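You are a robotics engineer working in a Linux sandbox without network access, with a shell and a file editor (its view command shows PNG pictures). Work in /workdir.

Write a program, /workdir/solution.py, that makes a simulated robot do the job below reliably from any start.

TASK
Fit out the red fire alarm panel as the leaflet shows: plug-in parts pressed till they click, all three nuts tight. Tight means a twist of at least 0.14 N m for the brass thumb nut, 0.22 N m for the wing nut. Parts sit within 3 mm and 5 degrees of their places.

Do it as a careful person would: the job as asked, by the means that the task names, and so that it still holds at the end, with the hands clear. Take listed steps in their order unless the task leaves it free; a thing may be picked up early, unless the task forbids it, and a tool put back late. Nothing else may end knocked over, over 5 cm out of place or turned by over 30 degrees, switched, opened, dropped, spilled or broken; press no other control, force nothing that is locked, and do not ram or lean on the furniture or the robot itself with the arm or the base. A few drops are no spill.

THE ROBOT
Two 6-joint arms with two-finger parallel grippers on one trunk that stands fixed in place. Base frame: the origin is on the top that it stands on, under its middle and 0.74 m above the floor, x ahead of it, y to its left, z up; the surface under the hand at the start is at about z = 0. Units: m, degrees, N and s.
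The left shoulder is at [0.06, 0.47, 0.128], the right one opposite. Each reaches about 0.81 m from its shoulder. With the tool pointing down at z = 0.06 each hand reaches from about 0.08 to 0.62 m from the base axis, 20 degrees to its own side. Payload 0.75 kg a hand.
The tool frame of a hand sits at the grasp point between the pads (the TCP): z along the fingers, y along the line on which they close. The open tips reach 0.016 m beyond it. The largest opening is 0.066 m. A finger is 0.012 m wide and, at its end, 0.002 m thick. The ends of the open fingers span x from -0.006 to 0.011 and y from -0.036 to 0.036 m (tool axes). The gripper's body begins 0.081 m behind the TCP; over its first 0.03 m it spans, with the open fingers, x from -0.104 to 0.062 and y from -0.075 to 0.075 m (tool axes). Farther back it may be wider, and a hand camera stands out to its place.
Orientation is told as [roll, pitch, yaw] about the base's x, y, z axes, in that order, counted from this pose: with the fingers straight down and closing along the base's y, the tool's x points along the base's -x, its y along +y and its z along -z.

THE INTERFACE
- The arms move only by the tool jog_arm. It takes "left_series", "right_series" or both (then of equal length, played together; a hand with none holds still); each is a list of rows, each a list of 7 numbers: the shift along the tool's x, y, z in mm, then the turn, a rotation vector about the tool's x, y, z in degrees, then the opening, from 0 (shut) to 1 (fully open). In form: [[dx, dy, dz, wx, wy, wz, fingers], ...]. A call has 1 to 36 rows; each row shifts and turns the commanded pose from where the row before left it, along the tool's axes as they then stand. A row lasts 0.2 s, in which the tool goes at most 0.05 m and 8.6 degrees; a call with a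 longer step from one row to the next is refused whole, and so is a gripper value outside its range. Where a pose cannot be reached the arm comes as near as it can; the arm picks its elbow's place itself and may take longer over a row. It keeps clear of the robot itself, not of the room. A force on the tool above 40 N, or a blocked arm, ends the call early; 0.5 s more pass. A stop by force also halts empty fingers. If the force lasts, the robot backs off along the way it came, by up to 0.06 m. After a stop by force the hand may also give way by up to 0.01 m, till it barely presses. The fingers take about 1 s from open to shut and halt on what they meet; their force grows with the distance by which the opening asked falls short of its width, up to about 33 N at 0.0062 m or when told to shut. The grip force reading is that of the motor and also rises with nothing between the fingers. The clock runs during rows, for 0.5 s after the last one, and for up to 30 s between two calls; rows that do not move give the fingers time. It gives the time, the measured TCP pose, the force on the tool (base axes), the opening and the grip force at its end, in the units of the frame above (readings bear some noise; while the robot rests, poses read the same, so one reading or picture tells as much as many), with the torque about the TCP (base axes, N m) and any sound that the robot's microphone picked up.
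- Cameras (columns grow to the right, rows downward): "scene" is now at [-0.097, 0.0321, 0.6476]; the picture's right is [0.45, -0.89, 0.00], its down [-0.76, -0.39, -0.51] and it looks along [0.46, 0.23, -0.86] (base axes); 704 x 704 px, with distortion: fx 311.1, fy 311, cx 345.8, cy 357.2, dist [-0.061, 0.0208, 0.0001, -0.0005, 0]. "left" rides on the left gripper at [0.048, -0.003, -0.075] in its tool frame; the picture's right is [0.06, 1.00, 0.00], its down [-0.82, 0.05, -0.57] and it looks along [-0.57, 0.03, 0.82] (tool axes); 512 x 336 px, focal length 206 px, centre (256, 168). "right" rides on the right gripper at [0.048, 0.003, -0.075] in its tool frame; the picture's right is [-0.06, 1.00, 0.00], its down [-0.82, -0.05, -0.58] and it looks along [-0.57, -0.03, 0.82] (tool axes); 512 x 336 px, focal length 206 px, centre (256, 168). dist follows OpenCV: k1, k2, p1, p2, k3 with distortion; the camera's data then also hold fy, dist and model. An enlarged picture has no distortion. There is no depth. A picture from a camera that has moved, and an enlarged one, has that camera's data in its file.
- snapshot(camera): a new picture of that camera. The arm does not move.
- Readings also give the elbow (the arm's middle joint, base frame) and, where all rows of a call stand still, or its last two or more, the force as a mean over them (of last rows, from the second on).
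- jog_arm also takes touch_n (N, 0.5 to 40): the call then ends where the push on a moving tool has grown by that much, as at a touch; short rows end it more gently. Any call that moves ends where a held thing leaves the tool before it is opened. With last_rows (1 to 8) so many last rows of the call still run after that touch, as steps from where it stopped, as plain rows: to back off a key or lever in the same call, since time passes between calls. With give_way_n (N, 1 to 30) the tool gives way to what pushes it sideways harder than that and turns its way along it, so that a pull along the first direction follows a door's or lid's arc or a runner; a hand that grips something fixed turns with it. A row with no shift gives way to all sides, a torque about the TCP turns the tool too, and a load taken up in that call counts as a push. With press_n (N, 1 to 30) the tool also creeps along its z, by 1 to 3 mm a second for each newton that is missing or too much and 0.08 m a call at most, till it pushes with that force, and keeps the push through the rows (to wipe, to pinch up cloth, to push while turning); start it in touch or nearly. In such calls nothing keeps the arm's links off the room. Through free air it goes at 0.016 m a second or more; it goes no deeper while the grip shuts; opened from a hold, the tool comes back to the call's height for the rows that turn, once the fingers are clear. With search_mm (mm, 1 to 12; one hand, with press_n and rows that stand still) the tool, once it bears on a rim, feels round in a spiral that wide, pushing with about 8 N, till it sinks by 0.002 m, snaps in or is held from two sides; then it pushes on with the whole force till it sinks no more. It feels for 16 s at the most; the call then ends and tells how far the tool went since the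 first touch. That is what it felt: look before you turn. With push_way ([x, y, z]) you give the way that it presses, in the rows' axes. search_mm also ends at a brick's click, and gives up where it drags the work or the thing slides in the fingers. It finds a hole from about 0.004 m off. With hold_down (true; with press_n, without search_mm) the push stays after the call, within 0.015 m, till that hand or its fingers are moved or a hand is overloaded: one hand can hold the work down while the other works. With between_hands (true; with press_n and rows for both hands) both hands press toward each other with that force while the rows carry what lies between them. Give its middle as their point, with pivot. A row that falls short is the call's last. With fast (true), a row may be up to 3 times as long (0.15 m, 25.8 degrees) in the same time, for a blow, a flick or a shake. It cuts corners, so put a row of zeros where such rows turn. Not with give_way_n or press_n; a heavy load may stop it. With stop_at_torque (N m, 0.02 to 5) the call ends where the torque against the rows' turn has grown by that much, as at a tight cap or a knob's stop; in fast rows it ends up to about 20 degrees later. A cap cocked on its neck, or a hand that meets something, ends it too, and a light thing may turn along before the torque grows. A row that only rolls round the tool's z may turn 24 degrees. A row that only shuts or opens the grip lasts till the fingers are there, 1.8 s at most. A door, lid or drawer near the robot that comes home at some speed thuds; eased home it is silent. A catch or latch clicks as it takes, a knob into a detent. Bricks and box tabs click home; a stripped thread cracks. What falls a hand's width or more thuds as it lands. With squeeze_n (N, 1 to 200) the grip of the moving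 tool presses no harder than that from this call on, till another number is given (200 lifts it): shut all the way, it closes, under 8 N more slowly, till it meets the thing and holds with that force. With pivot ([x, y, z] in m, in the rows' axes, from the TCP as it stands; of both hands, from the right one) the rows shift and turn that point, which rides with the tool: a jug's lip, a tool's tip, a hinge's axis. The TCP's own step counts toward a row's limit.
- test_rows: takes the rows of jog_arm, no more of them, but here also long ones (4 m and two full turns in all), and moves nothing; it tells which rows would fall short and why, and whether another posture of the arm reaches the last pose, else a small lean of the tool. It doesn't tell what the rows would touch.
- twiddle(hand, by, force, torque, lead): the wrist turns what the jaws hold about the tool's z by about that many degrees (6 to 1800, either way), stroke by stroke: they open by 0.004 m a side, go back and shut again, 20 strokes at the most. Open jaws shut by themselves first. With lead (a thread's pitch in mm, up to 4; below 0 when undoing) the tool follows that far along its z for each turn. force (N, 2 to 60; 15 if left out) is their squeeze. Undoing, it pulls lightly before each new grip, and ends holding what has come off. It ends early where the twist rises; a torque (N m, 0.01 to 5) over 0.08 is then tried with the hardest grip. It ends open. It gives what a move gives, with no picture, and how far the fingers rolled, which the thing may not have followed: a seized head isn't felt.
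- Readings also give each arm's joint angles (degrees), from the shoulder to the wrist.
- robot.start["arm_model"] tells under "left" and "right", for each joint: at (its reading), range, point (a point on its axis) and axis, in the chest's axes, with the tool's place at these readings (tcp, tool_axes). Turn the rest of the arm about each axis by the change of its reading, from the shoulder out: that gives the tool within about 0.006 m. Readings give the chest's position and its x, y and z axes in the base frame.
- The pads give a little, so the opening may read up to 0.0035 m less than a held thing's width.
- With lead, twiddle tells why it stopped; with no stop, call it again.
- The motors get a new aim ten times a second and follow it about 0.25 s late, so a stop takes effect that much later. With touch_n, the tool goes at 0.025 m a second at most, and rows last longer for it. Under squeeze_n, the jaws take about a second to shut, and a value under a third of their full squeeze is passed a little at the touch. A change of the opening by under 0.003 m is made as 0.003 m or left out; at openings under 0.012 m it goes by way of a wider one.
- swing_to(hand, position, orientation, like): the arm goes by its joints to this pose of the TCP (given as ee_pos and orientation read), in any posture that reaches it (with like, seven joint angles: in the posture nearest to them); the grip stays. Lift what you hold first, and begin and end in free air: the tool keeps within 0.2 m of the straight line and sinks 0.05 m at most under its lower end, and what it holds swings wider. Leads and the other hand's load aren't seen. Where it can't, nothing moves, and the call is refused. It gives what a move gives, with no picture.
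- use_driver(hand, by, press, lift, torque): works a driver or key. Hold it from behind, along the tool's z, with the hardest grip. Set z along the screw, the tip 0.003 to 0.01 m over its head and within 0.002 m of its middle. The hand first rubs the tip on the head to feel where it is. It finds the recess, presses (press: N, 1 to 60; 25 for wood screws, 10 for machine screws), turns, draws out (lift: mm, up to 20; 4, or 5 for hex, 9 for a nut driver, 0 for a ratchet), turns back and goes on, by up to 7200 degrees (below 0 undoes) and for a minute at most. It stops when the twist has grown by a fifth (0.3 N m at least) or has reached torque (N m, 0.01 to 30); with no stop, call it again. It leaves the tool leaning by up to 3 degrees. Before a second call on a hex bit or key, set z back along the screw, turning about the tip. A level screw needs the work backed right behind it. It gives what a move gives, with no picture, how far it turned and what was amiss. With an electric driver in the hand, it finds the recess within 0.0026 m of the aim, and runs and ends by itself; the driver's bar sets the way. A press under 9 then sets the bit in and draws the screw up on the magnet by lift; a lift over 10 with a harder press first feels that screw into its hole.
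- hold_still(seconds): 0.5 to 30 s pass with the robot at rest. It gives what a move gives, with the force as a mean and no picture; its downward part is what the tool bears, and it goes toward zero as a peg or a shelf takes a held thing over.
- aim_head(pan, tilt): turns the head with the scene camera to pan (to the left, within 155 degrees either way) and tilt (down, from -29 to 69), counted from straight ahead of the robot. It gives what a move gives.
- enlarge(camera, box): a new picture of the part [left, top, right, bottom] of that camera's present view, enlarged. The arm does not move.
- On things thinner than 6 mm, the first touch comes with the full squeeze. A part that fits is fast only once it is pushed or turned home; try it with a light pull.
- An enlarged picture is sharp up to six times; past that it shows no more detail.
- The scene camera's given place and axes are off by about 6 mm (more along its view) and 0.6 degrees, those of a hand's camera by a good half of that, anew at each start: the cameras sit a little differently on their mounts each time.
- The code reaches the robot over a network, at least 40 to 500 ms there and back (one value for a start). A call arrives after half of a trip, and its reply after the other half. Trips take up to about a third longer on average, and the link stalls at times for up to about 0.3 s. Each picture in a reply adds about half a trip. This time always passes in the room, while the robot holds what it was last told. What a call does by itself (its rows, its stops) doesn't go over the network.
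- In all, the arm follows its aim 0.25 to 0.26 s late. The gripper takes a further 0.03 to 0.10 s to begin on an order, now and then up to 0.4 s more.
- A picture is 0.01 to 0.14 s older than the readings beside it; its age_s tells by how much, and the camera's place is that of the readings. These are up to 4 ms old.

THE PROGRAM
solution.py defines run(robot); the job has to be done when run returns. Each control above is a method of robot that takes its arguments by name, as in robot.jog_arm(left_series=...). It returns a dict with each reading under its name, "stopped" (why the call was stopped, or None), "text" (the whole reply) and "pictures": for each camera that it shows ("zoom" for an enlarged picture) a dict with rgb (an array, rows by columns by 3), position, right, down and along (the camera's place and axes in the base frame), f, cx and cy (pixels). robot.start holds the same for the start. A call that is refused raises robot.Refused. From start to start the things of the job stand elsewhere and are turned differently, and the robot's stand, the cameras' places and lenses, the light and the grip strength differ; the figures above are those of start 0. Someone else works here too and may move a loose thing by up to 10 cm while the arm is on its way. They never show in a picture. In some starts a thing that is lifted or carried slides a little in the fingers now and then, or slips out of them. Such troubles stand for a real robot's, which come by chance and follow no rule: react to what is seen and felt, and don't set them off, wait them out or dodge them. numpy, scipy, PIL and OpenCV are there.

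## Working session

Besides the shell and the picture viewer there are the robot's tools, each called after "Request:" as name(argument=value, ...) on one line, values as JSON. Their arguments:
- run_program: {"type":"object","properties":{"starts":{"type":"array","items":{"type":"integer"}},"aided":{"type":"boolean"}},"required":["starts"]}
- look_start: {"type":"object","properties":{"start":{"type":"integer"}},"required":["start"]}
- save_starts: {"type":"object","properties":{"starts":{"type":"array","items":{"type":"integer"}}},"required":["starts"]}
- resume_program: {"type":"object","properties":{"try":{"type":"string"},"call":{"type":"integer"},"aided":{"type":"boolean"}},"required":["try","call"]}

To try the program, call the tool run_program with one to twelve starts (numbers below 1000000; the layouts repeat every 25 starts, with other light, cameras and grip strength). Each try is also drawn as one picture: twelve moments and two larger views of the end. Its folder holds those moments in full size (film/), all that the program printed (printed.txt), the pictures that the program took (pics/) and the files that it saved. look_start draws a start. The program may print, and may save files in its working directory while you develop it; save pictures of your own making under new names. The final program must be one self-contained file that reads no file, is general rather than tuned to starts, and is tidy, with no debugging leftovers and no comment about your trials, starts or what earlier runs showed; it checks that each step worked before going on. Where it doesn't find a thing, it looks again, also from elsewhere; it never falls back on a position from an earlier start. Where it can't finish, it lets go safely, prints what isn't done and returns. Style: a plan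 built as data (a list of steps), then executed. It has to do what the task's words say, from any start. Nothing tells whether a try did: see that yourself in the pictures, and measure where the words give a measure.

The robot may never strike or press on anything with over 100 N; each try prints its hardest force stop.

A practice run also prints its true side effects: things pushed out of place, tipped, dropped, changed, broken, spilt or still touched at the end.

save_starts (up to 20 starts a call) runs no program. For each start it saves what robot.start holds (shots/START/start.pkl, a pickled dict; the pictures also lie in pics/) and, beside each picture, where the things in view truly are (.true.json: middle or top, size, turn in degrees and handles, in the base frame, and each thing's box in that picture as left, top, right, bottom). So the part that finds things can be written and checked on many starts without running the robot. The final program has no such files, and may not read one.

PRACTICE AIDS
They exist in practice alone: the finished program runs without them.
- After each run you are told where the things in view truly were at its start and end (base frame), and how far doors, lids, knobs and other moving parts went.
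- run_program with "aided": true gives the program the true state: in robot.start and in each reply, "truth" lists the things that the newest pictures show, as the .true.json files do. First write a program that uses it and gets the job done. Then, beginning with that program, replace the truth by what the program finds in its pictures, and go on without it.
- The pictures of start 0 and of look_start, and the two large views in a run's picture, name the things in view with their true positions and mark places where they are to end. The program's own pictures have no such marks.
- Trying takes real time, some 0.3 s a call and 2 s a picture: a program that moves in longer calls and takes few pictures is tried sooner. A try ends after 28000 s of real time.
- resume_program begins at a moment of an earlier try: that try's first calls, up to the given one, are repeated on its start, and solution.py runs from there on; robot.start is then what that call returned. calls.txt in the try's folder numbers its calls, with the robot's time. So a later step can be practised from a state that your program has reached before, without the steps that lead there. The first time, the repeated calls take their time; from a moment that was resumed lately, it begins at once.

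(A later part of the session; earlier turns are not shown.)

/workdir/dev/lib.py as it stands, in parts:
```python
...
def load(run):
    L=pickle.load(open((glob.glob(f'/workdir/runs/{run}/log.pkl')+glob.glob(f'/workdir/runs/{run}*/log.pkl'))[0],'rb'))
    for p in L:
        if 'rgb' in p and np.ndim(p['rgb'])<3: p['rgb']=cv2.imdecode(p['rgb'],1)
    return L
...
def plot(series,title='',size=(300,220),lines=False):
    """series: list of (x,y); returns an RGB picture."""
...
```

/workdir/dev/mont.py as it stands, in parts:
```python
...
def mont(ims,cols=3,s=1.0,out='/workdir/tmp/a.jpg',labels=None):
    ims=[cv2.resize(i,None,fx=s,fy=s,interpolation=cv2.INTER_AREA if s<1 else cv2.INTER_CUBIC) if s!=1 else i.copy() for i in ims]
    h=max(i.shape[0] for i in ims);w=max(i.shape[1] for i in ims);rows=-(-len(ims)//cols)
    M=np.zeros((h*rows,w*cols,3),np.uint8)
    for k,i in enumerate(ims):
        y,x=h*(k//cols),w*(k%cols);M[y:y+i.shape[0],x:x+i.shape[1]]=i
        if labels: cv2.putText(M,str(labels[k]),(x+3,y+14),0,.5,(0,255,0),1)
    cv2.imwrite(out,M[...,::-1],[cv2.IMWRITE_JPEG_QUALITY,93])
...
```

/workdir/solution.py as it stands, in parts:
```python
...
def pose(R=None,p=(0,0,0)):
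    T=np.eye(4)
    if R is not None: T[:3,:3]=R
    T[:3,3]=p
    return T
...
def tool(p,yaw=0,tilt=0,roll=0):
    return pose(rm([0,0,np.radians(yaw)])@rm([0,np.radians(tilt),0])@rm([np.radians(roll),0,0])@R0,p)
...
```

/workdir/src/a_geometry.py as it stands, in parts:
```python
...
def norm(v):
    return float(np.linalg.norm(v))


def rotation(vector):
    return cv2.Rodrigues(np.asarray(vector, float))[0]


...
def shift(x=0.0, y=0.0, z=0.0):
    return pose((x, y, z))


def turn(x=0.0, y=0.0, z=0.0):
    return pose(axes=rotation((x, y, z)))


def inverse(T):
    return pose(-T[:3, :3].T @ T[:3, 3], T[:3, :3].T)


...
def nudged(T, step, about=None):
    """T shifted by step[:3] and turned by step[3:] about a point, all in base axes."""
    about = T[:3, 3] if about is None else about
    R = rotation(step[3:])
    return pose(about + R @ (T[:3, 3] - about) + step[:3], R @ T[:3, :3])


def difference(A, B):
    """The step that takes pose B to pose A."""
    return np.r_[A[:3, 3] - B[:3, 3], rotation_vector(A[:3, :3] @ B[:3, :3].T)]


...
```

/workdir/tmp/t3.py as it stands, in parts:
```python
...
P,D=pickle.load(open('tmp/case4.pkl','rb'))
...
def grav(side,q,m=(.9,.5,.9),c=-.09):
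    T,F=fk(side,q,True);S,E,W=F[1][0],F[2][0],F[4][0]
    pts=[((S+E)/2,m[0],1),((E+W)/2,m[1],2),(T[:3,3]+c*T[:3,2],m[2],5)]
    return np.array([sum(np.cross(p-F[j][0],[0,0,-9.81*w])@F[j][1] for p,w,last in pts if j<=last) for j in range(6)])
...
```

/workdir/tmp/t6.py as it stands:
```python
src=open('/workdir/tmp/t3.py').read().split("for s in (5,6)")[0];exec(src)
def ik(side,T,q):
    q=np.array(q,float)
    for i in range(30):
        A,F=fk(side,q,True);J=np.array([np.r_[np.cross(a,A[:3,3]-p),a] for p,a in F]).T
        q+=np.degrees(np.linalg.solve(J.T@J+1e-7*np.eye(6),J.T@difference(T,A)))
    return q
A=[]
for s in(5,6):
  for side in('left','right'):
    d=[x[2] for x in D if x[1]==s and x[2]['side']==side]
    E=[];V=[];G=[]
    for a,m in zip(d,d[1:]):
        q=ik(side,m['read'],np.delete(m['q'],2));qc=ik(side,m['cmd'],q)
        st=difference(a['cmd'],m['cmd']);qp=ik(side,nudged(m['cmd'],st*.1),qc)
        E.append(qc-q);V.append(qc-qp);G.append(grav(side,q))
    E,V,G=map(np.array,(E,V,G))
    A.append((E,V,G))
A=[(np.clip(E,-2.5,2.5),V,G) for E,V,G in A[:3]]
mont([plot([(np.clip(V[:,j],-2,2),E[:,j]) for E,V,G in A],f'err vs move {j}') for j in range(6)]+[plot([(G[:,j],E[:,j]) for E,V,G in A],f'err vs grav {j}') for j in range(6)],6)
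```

View /workdir/tmp/a.jpg

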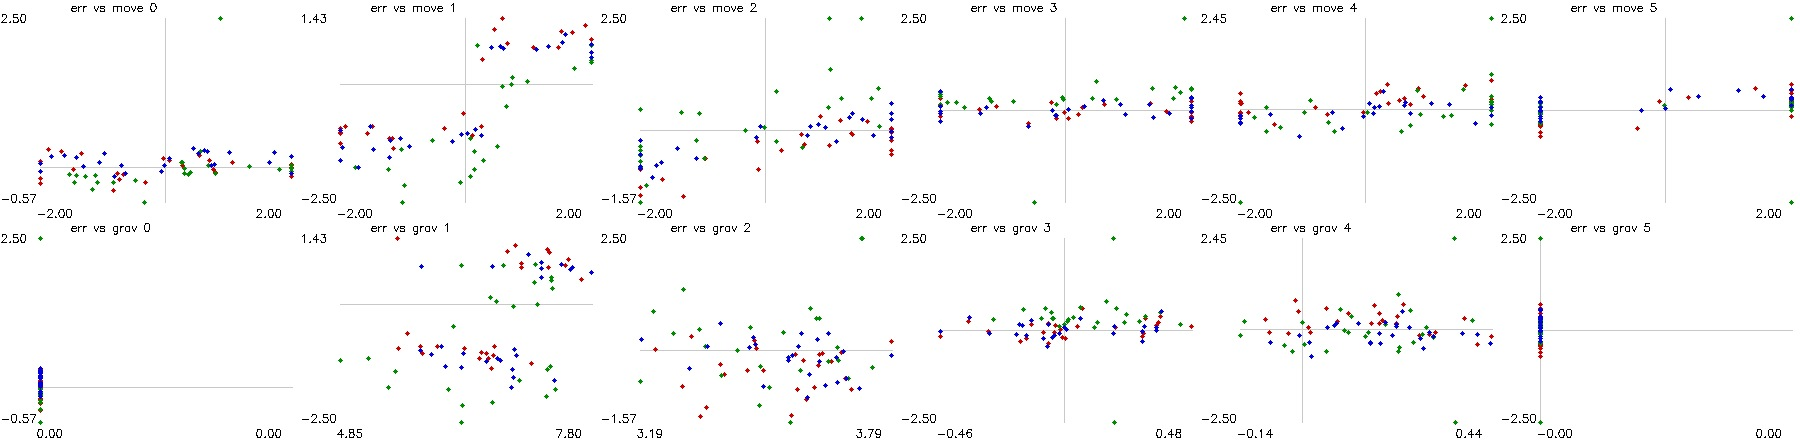

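```bash
cd /workdir; cat > tmp/t7.py <<'E'
src=open('/workdir/tmp/t6.py').read().split("A=[]")[0];exec(src)
print(D[3][2]['reply'])
ims=[]
for s,side in((5,'left'),(6,'left'),(5,'right')):
    d=[x[2] for x in D if x[1]==s and x[2]['side']==side]
    if side=='right': d=d[:8]
    Q=[ik(side,m['read'],np.delete(m['q'],2)) for m in d];TQ=[];G=np.array([grav(side,q) for q in Q])
    for m,q in zip(d,Q):
        A,F=fk(side,q,True);J=np.array([np.r_[np.cross(a,A[:3,3]-p),a] for p,a in F]).T;r=m['reply']
        TQ.append(J.T@np.r_[r[side+'_mean force'],r[side+'_ft_torque']])
    TQ=np.array(TQ);Js=[np.array([np.r_[np.cross(a,fk(side,q)[:3,3]-p),a] for p,a in fk(side,q,True)[1]]).T for q in Q]
    def err(x): return np.array([np.degrees(np.linalg.solve(J,difference(nudged(m['cmd'],x[:6]*np.r_[[MM]*3,[DEG]*3],np.array([.3,.4*(1 if side=='left' else -1),.3])),m['read']))) for m,J in zip(d,Js)])
    f=lambda x:np.r_[(err(x)-x[6:12]*TQ-x[12:18]*G).ravel(),x*.001]
    r=least_squares(f,np.zeros(18));print(s,side,r.x.reshape(3,6),r.fun[:-18].reshape(-1,6).std(0))
    E=err(r.x);ims+=[plot([(TQ[:,j],E[:,j]-r.x[12+j]*G[:,j])],f'{s}{side}{j}') for j in range(6)]
mont(ims,6)
E
python3 tmp/t7.py
```

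```text
{'stopped': None, 'clock': 21.4, 'left_ee_pos': [0.3446, 0.1176, 0.2084], 'left_orientation': [-14.1, -4.2, -14.9], 'left_force': [7.6, -8.0, -0.8], 'left_mean force': [6.73, -7.48, -1.63], 'left_ft_torque': [-0.12, -0.26, 0.03], 'left_opening': 0.066, 'left_gripper_force': 0.1, 'left_joint angles': [46.8, 10.7, 0.0, 81.2, 10.0, 77.2, 30.0], 'left_elbow': [0.1378, 0.3871, 0.4119], 'right_ee_pos': [0.3004, -0.452, 0.2481], 'right_orientation': [0.5, 0.5, 0.0], 'right_force': [6.8, 0.6, 2.0], 'right_mean force': [5.86, 0.6, 2.13], 'right_ft_torque': [-0.08, 0.16, -0.02], 'right_opening': 0.066, 'right_gripper_force': 0.0, 'right_joint angles': [3.8, -21.9, 0.0, 108.2, 0.6, 94.2, 3.8], 'right_elbow': [0.003, -0.4739, 0.4291], "left joints allow a turn about the tool's z of": [200.0, -140.0], 'chest position': [0.0, -0.0001, 0.128], 'chest axes': [[1.0, 0.0, 0.0], [0.0, 1.0, 0.0], [0.0, 0.0, 1.0]], 'head pan, tilt': [0.9, 52.3], 'truth': [{'name': 'red panel case', 'centre': [0.343, -0.008, 0.042], 'size': [0.3, 0.22, 0.084], 'yaw': -90.0, 'tilt': 0, 'foot_top_z': [0.0, 0.084]}, {'name': 'main circuit board', 'centre': [0.158, 0.296, 0.024], 'size': [0.21, 0.1, 0.028], 'yaw': -11.0, 'tilt': 8, 'foot_top_z': [0.0, 0.048]}, {'name': 'standby battery', 'centre': [0.501, 0.345, 0.031], 'size': [0.096, 0.025, 0.062], 'yaw': 179.0, 'tilt': 0, 'foot_top_z': [0.0, 0.062]}, {'name': 'standby battery', 'centre': [0.49, 0.183, 0.031], 'size': [0.096, 0.025, 0.062], 'yaw': -88.0, 'tilt': 0, 'foot_top_z': [0.0, 0.062]}, {'name': 'power supply', 'centre': [0.382, 0.336, 0.023], 'size': [0.038, 0.08, 0.046], 'yaw': 170.0, 'tilt': 0, 'foot_top_z': [0.0, 0.046]}, {'name': 'yellow battery strap', 'centre': [0.501, -0.068, 0.006], 'size': [0.14, 0.033, 0.012], 'yaw': -90.0, 'tilt': 0,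 'foot_top_z': [0.0, 0.012]}, {'name': 'orange terminal plug', 'centre': [0.287, -0.251, 0.013], 'size': [0.024, 0.013, 0.021], 'yaw': -75.0, 'tilt': 90, 'foot_top_z': [0.006, 0.019]}, {'name': 'blue terminal plug', 'centre': [0.462, -0.24, 0.013], 'size': [0.024, 0.013, 0.021], 'yaw': 81.0, 'tilt': 90, 'foot_top_z': [0.006, 0.019]}, {'name': 'yellow terminal plug', 'centre': [0.148, -0.079, 0.007], 'size': [0.024, 0.013, 0.021], 'yaw': -89.0, 'tilt': 90, 'foot_top_z': [0.0, 0.013]}, {'name': 'white terminal plug', 'centre': [0.321, -0.48, 0.007], 'size': [0.024, 0.013, 0.021], 'yaw': -123.0, 'tilt': 90, 'foot_top_z': [0.0, 0.013]}, {'name': 'blue zone card', 'centre': [0.42, -0.237, 0.026], 'size': [0.006, 0.044, 0.04], 'yaw': -90.0, 'tilt': 0, 'foot_top_z': [0.006, 0.046]}, {'name': 'blue zone card', 'centre': [0.42, -0.289, 0.026], 'size': [0.006, 0.044, 0.04], 'yaw': -90.0, 'tilt': 0, 'foot_top_z': [0.006, 0.046]}, {'name': 'grey relay', 'centre': [0.105, -0.087, 0.008], 'size': [0.015, 0.02, 0.024], 'yaw': -19.0, 'tilt': 90, 'foot_top_z': [0.0, 0.015]}, {'name': 'grey relay', 'centre': [0.213, -0.34, 0.014], 'size': [0.015, 0.02, 0.024], 'yaw': 177.0, 'tilt': 90, 'foot_top_z': [0.006, 0.021]}, {'name': 'red fuse carrier', 'centre': [0.533, -0.301, 0.005], 'size': [0.024, 0.01, 0.02], 'yaw': 154.0, 'tilt': 90, 'foot_top_z': [0.0, 0.01]}, {'name': 'red fuse carrier', 'centre': [0.165, -0.324, 0.005], 'size': [0.024, 0.01, 0.02], 'yaw': -43.0, 'tilt': 90, 'foot_top_z': [0.0, 0.01]}]}
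5 left [[ 0.594 -2.199 -4.072  0.774  0.526  0.077]
 [-0.069  0.126 -0.059 -0.002  0.002 -5.807]
 [-0.     0.109 -0.038  1.074 -0.565  0.   ]] [0.211 0.946 0.341 0.256 0.284 0.294]
6 left [[ 2.632 -1.812 -2.086  0.846  0.464 -0.091]
 [-0.008  0.208 -0.07  -0.042  0.007 -3.964]
 [-0.     0.067 -0.08   0.807  0.009  0.   ]] [0.175 0.901 0.259 0.261 0.288 0.268]
5 right [[ 4.686  7.666 -7.573 -3.539  1.881  0.047]
 [ 0.016  0.206  0.003 -0.623 -0.024 -1.357]
 [ 0.     0.301  0.188  2.998 -0.164  0.   ]] [0.142 0.795 0.386 0.135 0.16  0.161]
```

View /workdir/tmp/a.jpg

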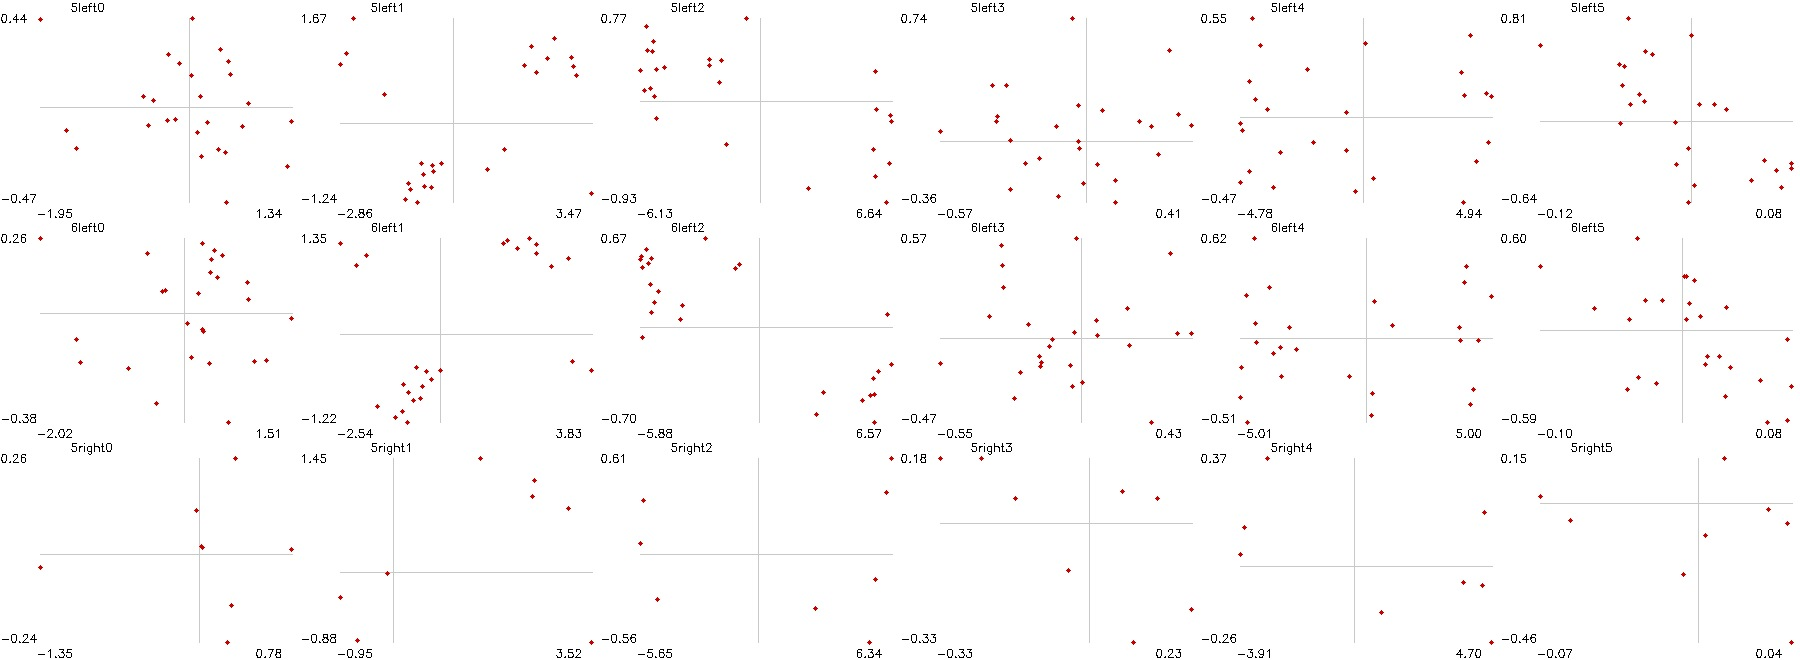

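```bash
cd /workdir; python3 - <<'E'
import pickle
for s in range(12):
    st=pickle.load(open(f'shots/{s}/start.pkl','rb'));m=st['arm_model']
    print(s,st['chest position'],st['chest axes'][0],m['left']['point'][1],m['right']['point'][1],st['left_ee_pos'],st['left_orientation'],st['right_ee_pos'],st['right_orientation'],st['head pan, tilt'])
print(st['pictures']['left']['right'],st['pictures']['left']['position'],st['pictures']['left'].keys())
E
cat > src/e_kinematics.py <<'E'
# ---------------------------------------------------------------------------
# Kinematics. A chain is the shoulder's pose and six joints, all counted as on the right arm.
# ---------------------------------------------------------------------------

ELBOW = np.array([0.0598, 0.0, 0.3])
FOREARM = 0.2999
WRIST_TO_TOOL = 0.1997
JOINT_LOW = np.array([-175, -104, 2, -175, -105, -175]) * DEG
JOINT_HIGH = np.array([175, 70, 178, 175, 126, 175]) * DEG


def joint_frames(shoulder, q):
    """The frame after each joint, and last the tool's."""
    steps = (turn(z=q[0]), turn(y=q[1]), shift(*ELBOW) @ turn(y=q[2]), shift(z=FOREARM) @ turn(z=q[3]),
             turn(y=q[4]), turn(z=q[5]), shift(z=WRIST_TO_TOOL))
    return list(itertools.accumulate(steps, np.matmul, initial=shoulder))[1:]


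def tool_pose(shoulder, q):
    return joint_frames(shoulder, q)[-1]


def joint_rates(shoulder, q):
    """The tool's step for a turn of each joint."""
    *frames, tool = joint_frames(shoulder, q)
    axes = np.array([T[:3, k] for T, k in zip(frames, (2, 1, 1, 2, 1, 2))])
    return np.c_[np.cross(axes, [tool[:3, 3] - T[:3, 3] for T in frames]), axes].T


def joint_angles(shoulder, T):
    """The joints for one or many tool poses, elbow up and wrist bent down; not numbers where out of reach."""
    T = inverse(shoulder) @ T
    x, y, z = np.moveaxis(T[..., :3, 3] - WRIST_TO_TOOL * T[..., :3, 2], -1, 0)
    upper, lead = norm(ELBOW), math.atan2(ELBOW[0], ELBOW[2])
    out = np.hypot(x, y)
    cosine = (out ** 2 + z ** 2 - upper ** 2 - FOREARM ** 2) / (2 * upper * FOREARM)
    bend = np.arccos(np.where(np.abs(cosine) <= 1, cosine, np.nan))
    waist = np.arctan2(y, x)
    rise = np.arctan2(out, z) - np.arctan2(FOREARM * np.sin(bend), upper + FOREARM * np.cos(bend))
    c, s, cp, sp = np.cos(waist), np.sin(waist), np.cos(rise + bend), np.sin(rise + bend)
    forearm = np.stack([c * cp, s * cp, -sp, -s, c, 0 * c, c * sp, s * sp, cp], -1).reshape(*waist.shape, 3, 3)
    W = forearm @ T[..., :3, :3]
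    return np.stack([waist, rise - lead, bend + lead, np.arctan2(W[..., 1, 2], W[..., 0, 2]),
                     np.arccos(np.clip(W[..., 2, 2], -1, 1)), np.arctan2(W[..., 2, 1], -W[..., 2, 0])], -1)


E
cat > dev/e5.py <<'E'
import pickle,time
def run(robot):
    LOG=[];side='left';S=pose((.06,.47,.128))
    def rd(r): return pose(r[side+'_ee_pos'],Rotation.from_euler('xyz',r[side+'_orientation'],degrees=True).as_matrix()@TOOL_DOWN)
    def call(tag,name,show=False,**k):
        t=time.time()
        try: r=getattr(robot,name)(**k)
        except robot.Refused as e: print(tag,'REFUSED',e);return
        LOG.append((tag,name,k,{a:b for a,b in r.items() if a not in('pictures','truth')},time.time()-t))
        if show: print('##',tag,round(time.time()-t,1),{a:b for a,b in r.items() if a not in('pictures','truth','text') and not a.startswith(('right','chest','head','left_elbow','left_joint'))})
        return r
    def jog(tag,rows,show=False,**k): return call(tag,'jog_arm',show,left_series=[[float(v) for v in r] for r in rows],**k)
    call('swing','swing_to',True,hand='left',position=[.2,.1,.15],orientation=[0,0,0])
    r=call('test','test_rows',left_series=[[10,0,0,0,0,0,1],[-900,0,0,0,0,0,1]]);print(r['text'])
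    for ax,n,d in((2,16,1.5),(0,12,1.),(1,12,1.),(5,8,.4)):
        for sg in(1,-1):
            for i in range(n):
                row=[0]*6+[1];row[ax]=sg*d;jog(f'ax{ax}',[row])
    for sp,n in ((2,20),(5,8),(10,4),(20,2),(40,1)):
        for sg in(1,-1):
            jog('speed',[[0,0,sg*sp,0,0,0,1]]*n);jog('speed0',[[0]*6+[1]]*2)
    call('swing','swing_to',True,hand='left',position=[.17,.08,.05],orientation=[0,0,0])
    jog('shut',[[0]*6+[0]],True)
    jog('touch',[[0,0,4,0,0,0,0]]*14,True,touch_n=5)
    jog('still',[[0]*6+[0]]*3,True)
    for i in range(4): jog('more',[[0,0,1.5,0,0,0,0]],True)
    jog('up',[[0,0,-10,0,0,0,0]]*3,True)
    jog('down',[[0,0,3,0,0,0,0]]*7,True)
    jog('press',[[0]*6+[0]]*10,True,press_n=15)
    jog('still',[[0]*6+[0]]*3,True)
    jog('press',[[0]*6+[0]]*10,True,press_n=28)
    jog('still',[[0]*6+[0]]*3,True)
    jog('up',[[0,0,-10,0,0,0,0]]*4,True)
    jog('ram',[[0,0,3,0,0,0,0]]*24,True)
    jog('still',[[0]*6+[0]]*3,True)
    jog('up',[[0,0,-10,0,0,0,0]]*4,True)
    pickle.dump(LOG,open('log.pkl','wb'))
E
cat src/*.py dev/e5.py > solution.py; python3 -c "
exec(open('/workdir/dev/lib.py').read())
S=pose((.06,.47,.128));q=np.array([-.5,.3,1.4,.2,1.3,-2.]);print(joint_angles(S,tool_pose(S,q)),joint_angles(S,np.stack([tool_pose(S,q)]*2)))"
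```

```text
0 [0.0001, -0.0001, 0.128] [1.0, 0.0, 0.0] [0.06, 0.47, 0.0] [0.06, -0.47, 0.0] [0.2647, 0.3245, 0.3564] [0.3, 0.3, -0.1] [0.3958, -0.4695, 0.2047] [0.0, 0.6, -0.1] [27.0, 59.1]
1 [-0.0, 0.0001, 0.1279] [1.0, 0.0004, 0.0] [0.06, 0.47, 0.0] [0.06, -0.47, 0.0] [0.3394, 0.1, 0.2334] [0.5, 0.5, 0.0] [0.2942, -0.1976, 0.3028] [-0.3, 0.4, 0.2] [1.7, 53.7]
2 [0.0002, -0.0, 0.1279] [1.0, 0.0, 0.0] [0.06, 0.47, 0.0] [0.06, -0.47, 0.0] [0.3326, 0.1228, 0.2336] [0.6, 0.4, -0.1] [0.3273, -0.1361, 0.2338] [-0.6, 0.4, 0.1] [18.4, 54.2]
3 [-0.0001, -0.0001, 0.128] [1.0, 0.0, 0.0] [0.06, 0.47, 0.0] [0.06, -0.47, 0.0] [0.32, 0.1527, 0.2545] [0.5, 0.4, -0.1] [0.3152, -0.1617, 0.2742] [-0.6, 0.5, 0.1] [15.7, 56.0]
4 [-0.0001, 0.0, 0.128] [1.0, 0.0, 0.0] [0.06, 0.47, 0.0] [0.06, -0.47, 0.0] [0.3968, 0.4702, 0.2845] [-0.1, 0.6, -0.1] [0.3691, -0.3273, 0.289] [-0.1, 0.4, 0.0] [-2.1, 61.3]
5 [0.0, -0.0001, 0.128] [1.0, 0.0, 0.0] [0.06, 0.47, 0.0] [0.06, -0.47, 0.0] [0.2884, 0.031, 0.2328] [0.8, 0.4, -0.1] [0.3349, -0.2516, 0.2635] [-0.4, 0.4, 0.0] [0.9, 52.3]
6 [0.0001, 0.0, 0.1281] [1.0, 0.0004, 0.0] [0.06, 0.47, 0.0] [0.06, -0.47, 0.0] [0.2891, 0.0249, 0.2326] [0.7, 0.4, 0.0] [0.2762, -0.2219, 0.3063] [-0.4, 0.3, 0.2] [2.1, 56.6]
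7 [0.0, 0.0001, 0.1279] [1.0, 0.0, 0.0] [0.06, 0.47, 0.0] [0.06, -0.47, 0.0] [0.3315, 0.4857, 0.2874] [-0.1, 0.5, 0.0] [0.396, -0.4704, 0.2049] [-0.1, 0.5, 0.2] [22.0, 62.1]
8 [-0.0002, 0.0001, 0.128] [1.0, 0.0, 0.0] [0.06, 0.47, 0.0] [0.06, -0.47, 0.0] [0.3239, 0.1436, 0.2605] [0.6, 0.5, -0.1] [0.3149, -0.1628, 0.2353] [-0.6, 0.4, 0.0] [7.8, 53.4]
9 [-0.0, 0.0, 0.1279] [1.0, 0.0, 0.0] [0.06, 0.47, 0.0] [0.06, -0.47, 0.0] [0.2842, 0.3076, 0.3309] [0.3, 0.4, 0.0] [0.3955, -0.4699, 0.2045] [-0.1, 0.6, -0.1] [26.5, 61.7]
10 [0.0001, -0.0, 0.1281] [1.0, 0.0004, 0.0] [0.06, 0.47, 0.0] [0.06, -0.47, 0.0] [0.2893, 0.0238, 0.233] [0.8, 0.4, -0.1] [0.2706, -0.2292, 0.3366] [-0.4, 0.4, 0.0] [-1.5, 64.7]
11 [-0.0001, -0.0001, 0.1282] [1.0, 0.0, 0.0] [0.06, 0.47, 0.0] [0.06, -0.47, 0.0] [0.3965, 0.4694, 0.26] [0.1, 0.5, 0.0] [0.3282, -0.439, 0.264] [-0.1, 0.3, 0.1] [6.8, 60.1]
[-0.0589  0.9982  0.0024] [0.3488 0.4662 0.3354] dict_keys(['position', 'right', 'down', 'along', 'f', 'cx', 'cy', 'age_s', 'rgb'])
[-0.5  0.3  1.4  0.2  1.3 -2. ] [[-0.5  0.3  1.4  0.2  1.3 -2. ]
 [-0.5  0.3  1.4  0.2  1.3 -2. ]]
```

Request:
run_program(starts=[2])

```text
start 2: the program ran to its end; ended at 147 s after 136 calls; force stops 1, the hardest at 53 N; side effects: none; picture: runs/009_start2/film.png
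truly, at the start (base frame, m): red panel case middle [0.336, 0.189, 0.042], turned -92.0 degrees; main circuit board middle [0.252, 0.566, 0.027], turned -93.0 degrees; standby battery middle [0.46, 0.545, 0.031], turned 85.0 degrees; standby battery middle [0.389, 0.448, 0.031], turned -96.0 degrees; power supply middle [0.163, 0.221, 0.023], turned -8.0 degrees; yellow battery strap middle [0.495, 0.218, 0.006], turned -88.0 degrees; orange terminal plug middle [0.51, -0.068, 0.007], turned 88.0 degrees; blue terminal plug middle [0.126, -0.152, 0.012], turned -138.0 degrees; yellow terminal plug middle [0.225, -0.096, 0.013], turned -63.0 degrees; white terminal plug middle [0.166, 0.094, 0.007], turned -169.0 degrees; blue zone card middle [0.342, -0.034, 0.026], turned -91.0 degrees; blue zone card middle [0.341, -0.086, 0.026], turned -91.0 degrees; grey relay middle [0.444, -0.077, 0.008], turned -15.0 degrees; grey relay middle [0.489, 0.094, 0.008], turned -36.0 degrees; red fuse carrier middle [0.489, 0.035, 0.005], turned -74.0 degrees; red fuse carrier middle [0.25, -0.052, 0.011], turned -17.0 degrees
truly, at the end (base frame, m): red panel case middle [0.336, 0.189, 0.042], turned -92.0 degrees; main circuit board middle [0.252, 0.566, 0.027], turned -93.0 degrees; standby battery middle [0.46, 0.545, 0.031], turned 85.0 degrees; standby battery middle [0.389, 0.448, 0.031], turned -96.0 degrees; power supply middle [0.163, 0.221, 0.023], turned -8.0 degrees; yellow battery strap middle [0.495, 0.218, 0.006], turned -88.0 degrees; orange terminal plug middle [0.51, -0.068, 0.007], turned 88.0 degrees; blue terminal plug middle [0.126, -0.152, 0.012], turned -138.0 degrees; yellow terminal plug middle [0.225, -0.096, 0.013], turned -63.0 degrees;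 white terminal plug middle [0.163, 0.103, 0.007], turned -168.0 degrees; blue zone card middle [0.342, -0.034, 0.026], turned -91.0 degrees; blue zone card middle [0.341, -0.086, 0.026], turned -91.0 degrees; grey relay middle [0.444, -0.077, 0.008], turned -15.0 degrees; grey relay middle [0.489, 0.094, 0.008], turned -36.0 degrees; red fuse carrier middle [0.489, 0.035, 0.005], turned -74.0 degrees; red fuse carrier middle [0.25, -0.052, 0.011], turned -17.0 degrees
ow a turn about the tool's z of": [250.0, -100.0]}
## press 3.0 {'stopped': None, 'clock': 137.5, 'left_ee_pos': [0.1717, 0.0748, 0.0187], 'left_orientation': [-2.2, -0.5, 0.1], 'left_force': [-2.0, 3.9, 34.9], 'left_mean force': [-1.37, 3.26, 31.81], 'left_ft_torque': [0.78, 0.44, -0.12], 'left_opening': 0.0, 'left_gripper_force': 25.7, "left joints allow a turn about the tool's z of": [250.0, -100.0]}
## still 1.3 {'stopped': None, 'clock': 138.8, 'left_ee_pos': [0.1717, 0.0749, 0.0187], 'left_orientation': [-2.3, -0.5, 0.1], 'left_force': [-2.2, 4.6, 33.9], 'left_mean force': [-1.66, 4.86, 34.53], 'left_ft_torque': [0.71, 0.41, -0.11], 'left_opening': 0.0, 'left_gripper_force': 25.3, "left joints allow a turn about the tool's z of": [250.0, -100.0]}
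## up 2.5 {'stopped': None, 'clock': 140.3, 'left_ee_pos': [0.1696, 0.0838, 0.0251], 'left_orientation': [1.1, 0.5, 0.1], 'left_force': [0.1, 1.6, -7.5], 'left_ft_torque': [-0.32, -0.09, 0.0], 'left_opening': 0.0, 'left_gripper_force': 26.1, "left joints allow a turn about the tool's z of": [250.0, -100.0]}
## ram 4.0 {'stopped': 'stopped in row 16 (left hand): the force on the tool passed its limit at 53 N (the readings are from after the stop); the commanded pose is now the measured one', 'clock': 144.1, 'left_ee_pos': [0.1707, 0.0762, 0.0191], 'left_orientation': [-2.1, -0.4, 0.1], 'left_force': [-1.0, 3.8, 0.2], 'left_ft_torque': [-0.36, -0.04, 0.04], 'left_opening': 0.0, 'left_gripper_force': 0.1, "left joints allow a turn about the tool's z of": [250.0, -100.0], 'stops so far': '1, the hardest at 53 N', 'stopped in row 16 (left hand)': 'the force on the tool passed its limit at 53 N (the readings are from after the stop); the commanded pose is now the measured one'}
## still 1.3 {'stopped': None, 'clock': 145.4, 'left_ee_pos': [0.1706, 0.0765, 0.0191], 'left_orientation': [-2.0, -0.3, 0.1], 'left_force': [-0.2, 1.7, -0.3], 'left_mean force': [-0.02, 1.58, -0.28], 'left_ft_torque': [-0.35, -0.01, 0.05], 'left_opening': 0.0, 'left_gripper_force': 0.0, "left joints allow a turn about the tool's z of": [250.0, -100.0], 'stops so far': '1, the hardest at 53 N'}
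## up 1.6 {'stopped': None, 'clock': 146.9, 'left_ee_pos': [0.1694, 0.0824, 0.0472], 'left_orientation': [-0.4, 0.1, 0.1], 'left_force': [0.2, 1.2, -8.4], 'left_ft_torque': [-0.31, -0.05, 0.03], 'left_opening': 0.0, 'left_gripper_force': 0.0, "left joints allow a turn about the tool's z of": [250.0, -100.0], 'stops so far': '1, the hardest at 53 N'}
```

```bash
cd /workdir; cat runs/009_start2/printed.txt | sed "s/, \"left joints allow[^]]*\]//; s/'left_//g" | cut -c1-700 | head -30
```

```text
## swing 1.6 {'stopped': None, 'clock': 1.4, ee_pos': [0.2016, 0.1, 0.1363], orientation': [2.0, 0.7, 0.0], force': [6.4, -15.2, 1.8], ft_torque': [0.29, 0.06, -0.05], opening': 0.066, gripper_force': 0.1}
left hand would fall short: row 2 (row 2: the arm is stretched; short by 0.604 m and 0.0 degrees; no clear posture reaches the last pose from here)
## swing 1.3 {'stopped': None, 'clock': 118.9, ee_pos': [0.1714, 0.081, 0.0499], orientation': [0.3, 0.2, 0.1], force': [1.4, -2.4, 5.0], ft_torque': [0.28, 0.07, -0.01], opening': 0.066, gripper_force': 0.1}
## shut 1.4 {'stopped': None, 'clock': 120.6, ee_pos': [0.1707, 0.0813, 0.0479], orientation': [0.3, 0.2, 0.1], force': [1.2, -1.4, 4.8], mean force': [1.29, -2.19, 4.76], ft_torque': [0.36, 0.08, -0.06], opening': 0.0, gripper_force': 25.7}
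## touch 2.4 {'stopped': "stopped in row 7 (left hand): the force on the tool changed by as much as was asked; the commanded pose now lies on the row's line, as far along as the tool got", 'clock': 122.7, ee_pos': [0.1709, 0.0793, 0.0312], orientation': [-0.6, 0.0, 0.1], force': [0.4, -0.2, -0.4], ft_torque': [-0.36, -0.04, 0.03], opening': 0.0, gripper_force': 25.5, 'stopped in row 7 (left hand)': "the force on the tool changed by as much as was asked; the commanded pose now lies on the row's line, as far along as the tool got"}
## still 3.0 {'stopped': None, 'clock': 124.0, ee_pos': [0.1709, 0.0794, 0.0314], orientation': [-0.5, 0.0, 0.1], force': [0.2, -0.5, 0.0], mean force': [0.56, -0.36, -0.33], ft_torque': [-0.35, -0.07, -0.07], opening': 0.0, gripper_force': 26.0}
## more 1.2 {'stopped': None, 'clock': 124.9, ee_pos': [0.1709, 0.0794, 0.0314], orientation': [-0.5, 0.0, 0.1], force': [0.5, -3.4, 1.8], ft_torque': [0.07, 0.03, -0.01], opening': 0.0, gripper_force': 25.9}
## more 1.2 {'stopped': None, 'clock': 125.8, ee_pos': [0.1709, 0.079, 0.0314], orientation': [-0.6, -0.1, 0.1], force': [0.9, -6.0, 2.9], ft_torque': [0.36, 0.08, -0.01], opening': 0.0, gripper_force': 25.5}
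## more 1.3 {'stopped': None, 'clock': 126.7, ee_pos': [0.1709, 0.0789, 0.0313], orientation': [-0.8, -0.1, 0.1], force': [0.7, -2.5, 5.5], ft_torque': [0.34, 0.04, 0.01], opening': 0.0, gripper_force': 25.9}
## more 1.1 {'stopped': None, 'clock': 127.6, ee_pos': [0.1713, 0.0781, 0.0308], orientation': [-1.0, -0.1, 0.1], force': [2.1, -6.1, 5.6], ft_torque': [0.36, 0.05, -0.02], opening': 0.0, gripper_force': 25.5}
## up 1.6 {'stopped': None, 'clock': 128.9, ee_pos': [0.1698, 0.0839, 0.0445], orientation': [1.1, 0.4, 0.1], force': [0.6, 1.6, -8.4], ft_torque': [-0.27, -0.14, -0.04], opening': 0.0, gripper_force': 26.2}
## down 2.0 {'stopped': None, 'clock': 130.9, ee_pos': [0.1711, 0.0783, 0.0413], orientation': [-1.0, -0.2, 0.1], force': [0.0, -3.1, 5.4], ft_torque': [0.38, 0.05, -0.03], opening': 0.0, gripper_force': 25.8}
## press 4.1 {'stopped': None, 'clock': 133.6, ee_pos': [0.1718, 0.0748, 0.0187], orientation': [-1.9, -0.4, 0.1], force': [-0.3, -2.1, 15.4], mean force': [0.38, -2.56, 14.08], ft_torque': [0.43, 0.17, -0.03], opening': 0.0, gripper_force': 26.4}
## still 1.3 {'stopped': None, 'clock': 134.8, ee_pos': [0.1718, 0.0748, 0.0187], orientation': [-1.9, -0.4, 0.1], force': [-0.6, -1.5, 15.6], mean force': [0.03, -1.63, 15.66], ft_torque': [0.36, 0.2, -0.04], opening': 0.0, gripper_force': 25.6}
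## press 3.0 {'stopped': None, 'clock': 137.5, ee_pos': [0.1717, 0.0748, 0.0187], orientation': [-2.2, -0.5, 0.1], force': [-2.0, 3.9, 34.9], mean force': [-1.37, 3.26, 31.81], ft_torque': [0.78, 0.44, -0.12], opening': 0.0, gripper_force': 25.7}
## still 1.3 {'stopped': None, 'clock': 138.8, ee_pos': [0.1717, 0.0749, 0.0187], orientation': [-2.3, -0.5, 0.1], force': [-2.2, 4.6, 33.9], mean force': [-1.66, 4.86, 34.53], ft_torque': [0.71, 0.41, -0.11], opening': 0.0, gripper_force': 25.3}
## up 2.5 {'stopped': None, 'clock': 140.3, ee_pos': [0.1696, 0.0838, 0.0251], orientation': [1.1, 0.5, 0.1], force': [0.1, 1.6, -7.5], ft_torque': [-0.32, -0.09, 0.0], opening': 0.0, gripper_force': 26.1}
## ram 4.0 {'stopped': 'stopped in row 16 (left hand): the force on the tool passed its limit at 53 N (the readings are from after the stop); the commanded pose is now the measured one', 'clock': 144.1, ee_pos': [0.1707, 0.0762, 0.0191], orientation': [-2.1, -0.4, 0.1], force': [-1.0, 3.8, 0.2], ft_torque': [-0.36, -0.04, 0.04], opening': 0.0, gripper_force': 0.1, 'stops so far': '1, the hardest at 53 N', 'stopped in row 16 (left hand)': 'the force on the tool passed its limit at 53 N (the readings are from after the stop); the commanded pose is now the measured one'}
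## still 1.3 {'stopped': None, 'clock': 145.4, ee_pos': [0.1706, 0.0765, 0.0191], orientation': [-2.0, -0.3, 0.1], force': [-0.2, 1.7, -0.3], mean force': [-0.02, 1.58, -0.28], ft_torque': [-0.35, -0.01, 0.05], opening': 0.0, gripper_force': 0.0, 'stops so far': '1, the hardest at 53 N'}
## up 1.6 {'stopped': None, 'clock': 146.9, ee_pos': [0.1694, 0.0824, 0.0472], orientation': [-0.4, 0.1, 0.1], force': [0.2, 1.2, -8.4], ft_torque': [-0.31, -0.05, 0.03], opening': 0.0, gripper_force': 0.0, 'stops so far': '1, the hardest at 53 N'}
```

```bash
cd /workdir; cat > tmp/t8.py <<'E'
exec(open('/workdir/dev/lib.py').read())
L=pickle.load(open('runs/009_start2/log.pkl','rb'));S=pose((.06,.47,.128))
rd=lambda r:pose(r['left_ee_pos'],Rotation.from_euler('xyz',r['left_orientation'],degrees=True).as_matrix()@TOOL_DOWN)
rows=[]
for tag,name,k,r,t in L:
    if name=='swing_to': cmd=pose(k['position'],TOOL_DOWN)
    elif name=='jog_arm':
        for row in k['left_series']: cmd=cmd@pose(np.array(row[:3])*MM,rotation(np.array(row[3:6])*DEG))
    else: continue
    qc=joint_angles(S,cmd)/DEG;q=joint_angles(S,rd(r))/DEG
    rows.append((tag,qc,q,cmd,rd(r),r['left_force']))
    if tag[:2]!='ax': print(tag,(difference(rd(r),cmd)[:3]*1000).round(1),(qc-q).round(2),r['left_force'])
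ims=[]
for tag in('ax2','ax0','ax1','ax5'):
    R=[r for r in rows if r[0]==tag]
    ims+=[plot([(np.array([r[1][j] for r in R]),np.array([r[1][j]-r[2][j] for r in R]))],f'{tag} lag j{j}',lines=True) for j in range(6)]
mont(ims,6)
E
python3 tmp/t8.py
```

```text
swing [  1.6   0.  -13.7] [-0.19 -2.08  0.13 -0.06 -0.17 -0.18] [6.4, -15.2, 1.8]
speed [-0.2  0.2 -0.6] [-0.01 -0.27  0.25  0.05 -0.43 -0.02] [0.9, -1.9, 5.7]
speed0 [-0.2  0.2 -1.3] [-0.01 -0.31  0.17  0.05 -0.31 -0.02] [0.0, -0.1, 5.6]
speed [ -0.9   2.8 -18.1] [-0.07 -1.96 -0.91  0.09  0.28 -0.01] [-0.2, 0.4, -7.9]
speed0 [ -1.    2.9 -17.8] [-0.06 -1.93 -0.91  0.09  0.23 -0.  ] [-0.2, 0.7, -7.7]
speed [-0.2  0.  -1. ] [-0.01 -0.27  0.17  0.09 -0.26 -0.04] [0.6, -2.6, 5.8]
speed0 [-0.3  0.1 -1.5] [ 0.01 -0.33  0.16  0.05 -0.27 -0.  ] [1.4, -0.8, 5.1]
speed [ -0.7   2.2 -18.6] [-0.04 -2.16 -0.74  0.05  0.21  0.02] [0.2, 0.4, -7.8]
speed0 [ -0.6   1.8 -18.1] [-0.06 -2.15 -0.65  0.09  0.21  0.  ] [0.6, -0.1, -7.6]
speed [-0.2 -0.1 -0.3] [ 0.01 -0.3   0.36  0.05 -0.5  -0.01] [-0.4, -0.9, 5.1]
speed0 [-0.3  0.  -0.7] [ 0.02 -0.3   0.28  0.05 -0.42  0.  ] [1.1, -1.7, 5.3]
speed [ -1.    2.6 -18.5] [-0.04 -2.01 -0.93  0.09  0.34  0.01] [0.3, -0.3, -7.2]
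speed0 [ -1.    2.4 -18. ] [-0.03 -2.02 -0.81  0.09  0.24  0.02] [0.4, -0.1, -7.4]
speed [-0.4  0.3  0.6] [ 0.02 -0.16  0.35  0.05 -0.63 -0.  ] [1.0, -2.6, 5.8]
speed0 [-0.8  0.7 -0.6] [ 0.   -0.17  0.11  0.15 -0.43 -0.05] [1.0, -2.5, 4.5]
speed [ -1.8   1.9 -17.4] [ 0.1  -2.02 -0.69  0.1   0.12  0.15] [0.4, 0.1, -7.3]
speed0 [ -1.5   1.5 -16.6] [ 0.08 -2.07 -0.47  0.1  -0.06  0.14] [0.5, 0.5, -7.1]
speed [-1.7  0.3  0.9] [ 0.19 -0.06  0.27  0.05 -0.65  0.17] [0.4, -1.6, 4.8]
speed0 [-1.9  0.6 -1.1] [ 0.2  -0.13 -0.05  0.05 -0.27  0.19] [0.2, 0.2, 3.7]
speed [ -2.1   2.  -19.3] [ 0.13 -2.08 -0.98  0.1   0.47  0.19] [1.2, -0.1, -7.3]
speed0 [ -1.8   1.9 -18. ] [ 0.1  -2.05 -0.77  0.1   0.22  0.15] [0.7, -0.1, -7.5]
swing [ 1.4  1.  -0.1] [-0.28 -0.11  0.15  0.13 -0.38 -0.25] [1.4, -2.4, 5.0]
shut [ 0.7  1.3 -2.1] [-0.2  -0.22 -0.12  0.13 -0.   -0.16] [1.2, -1.4, 4.8]
touch [ 0.9 -0.7 37.2] [-0.18  4.25  1.69  0.2  -5.36 -0.18] [0.4, -0.2, -0.4]
still [ 0.9 -0.6 37.4] [-0.17  4.23  1.76  0.16 -5.51 -0.16] [0.2, -0.5, 0.0]
more [ 0.9 -0.6 38.9] [-0.17  4.41  1.82  0.16 -5.75 -0.16] [0.5, -3.4, 1.8]
more [ 0.9 -1.  40.4] [-0.12  4.59  1.87  0.08 -5.86 -0.06] [0.9, -6.0, 2.9]
more [ 0.9 -1.1 41.8] [-0.14  4.85  1.77  0.15 -5.83 -0.12] [0.7, -2.5, 5.5]
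more [ 1.3 -1.9 42.8] [-0.19  4.95  1.85  0.21 -5.81 -0.21] [2.1, -6.1, 5.6]
up [-0.2  3.9 26.5] [-0.17  2.64  1.77  0.1  -5.57 -0.12] [0.6, 1.6, -8.4]
down [ 1.1 -1.7 44.3] [-0.12  4.98  2.11  0.09 -6.07 -0.07] [0.0, -3.1, 5.4]
press [ 1.8 -5.2 21.7] [-0.11  2.61  0.76  0.16 -1.43 -0.11] [-0.3, -2.1, 15.4]
still [ 1.8 -5.2 21.7] [-0.11  2.61  0.76  0.16 -1.43 -0.11] [-0.6, -1.5, 15.6]
press [ 1.7 -5.2 21.7] [-0.09  2.78  0.47  0.15 -0.99 -0.08] [-2.0, 3.9, 34.9]
still [ 1.7 -5.1 21.7] [-0.1   2.84  0.36  0.18 -0.85 -0.12] [-2.2, 4.6, 33.9]
up [ -0.4   3.8 -11.9] [-0.18 -1.27 -0.67  0.21  0.74 -0.2 ] [0.1, 1.6, -7.5]
ram [ 0.7 -3.8 54.1] [-0.04  6.93  1.25  0.23 -6.05 -0.08] [-1.0, 3.8, 0.2]
still [ 0.6 -3.5 54.1] [-0.07  6.92  1.28  0.32 -6.19 -0.16] [-0.2, 1.7, -0.3]
up [-0.6  2.4 42.2] [-0.11  4.97  1.64  0.24 -6.26 -0.13] [0.2, 1.2, -8.4]
```

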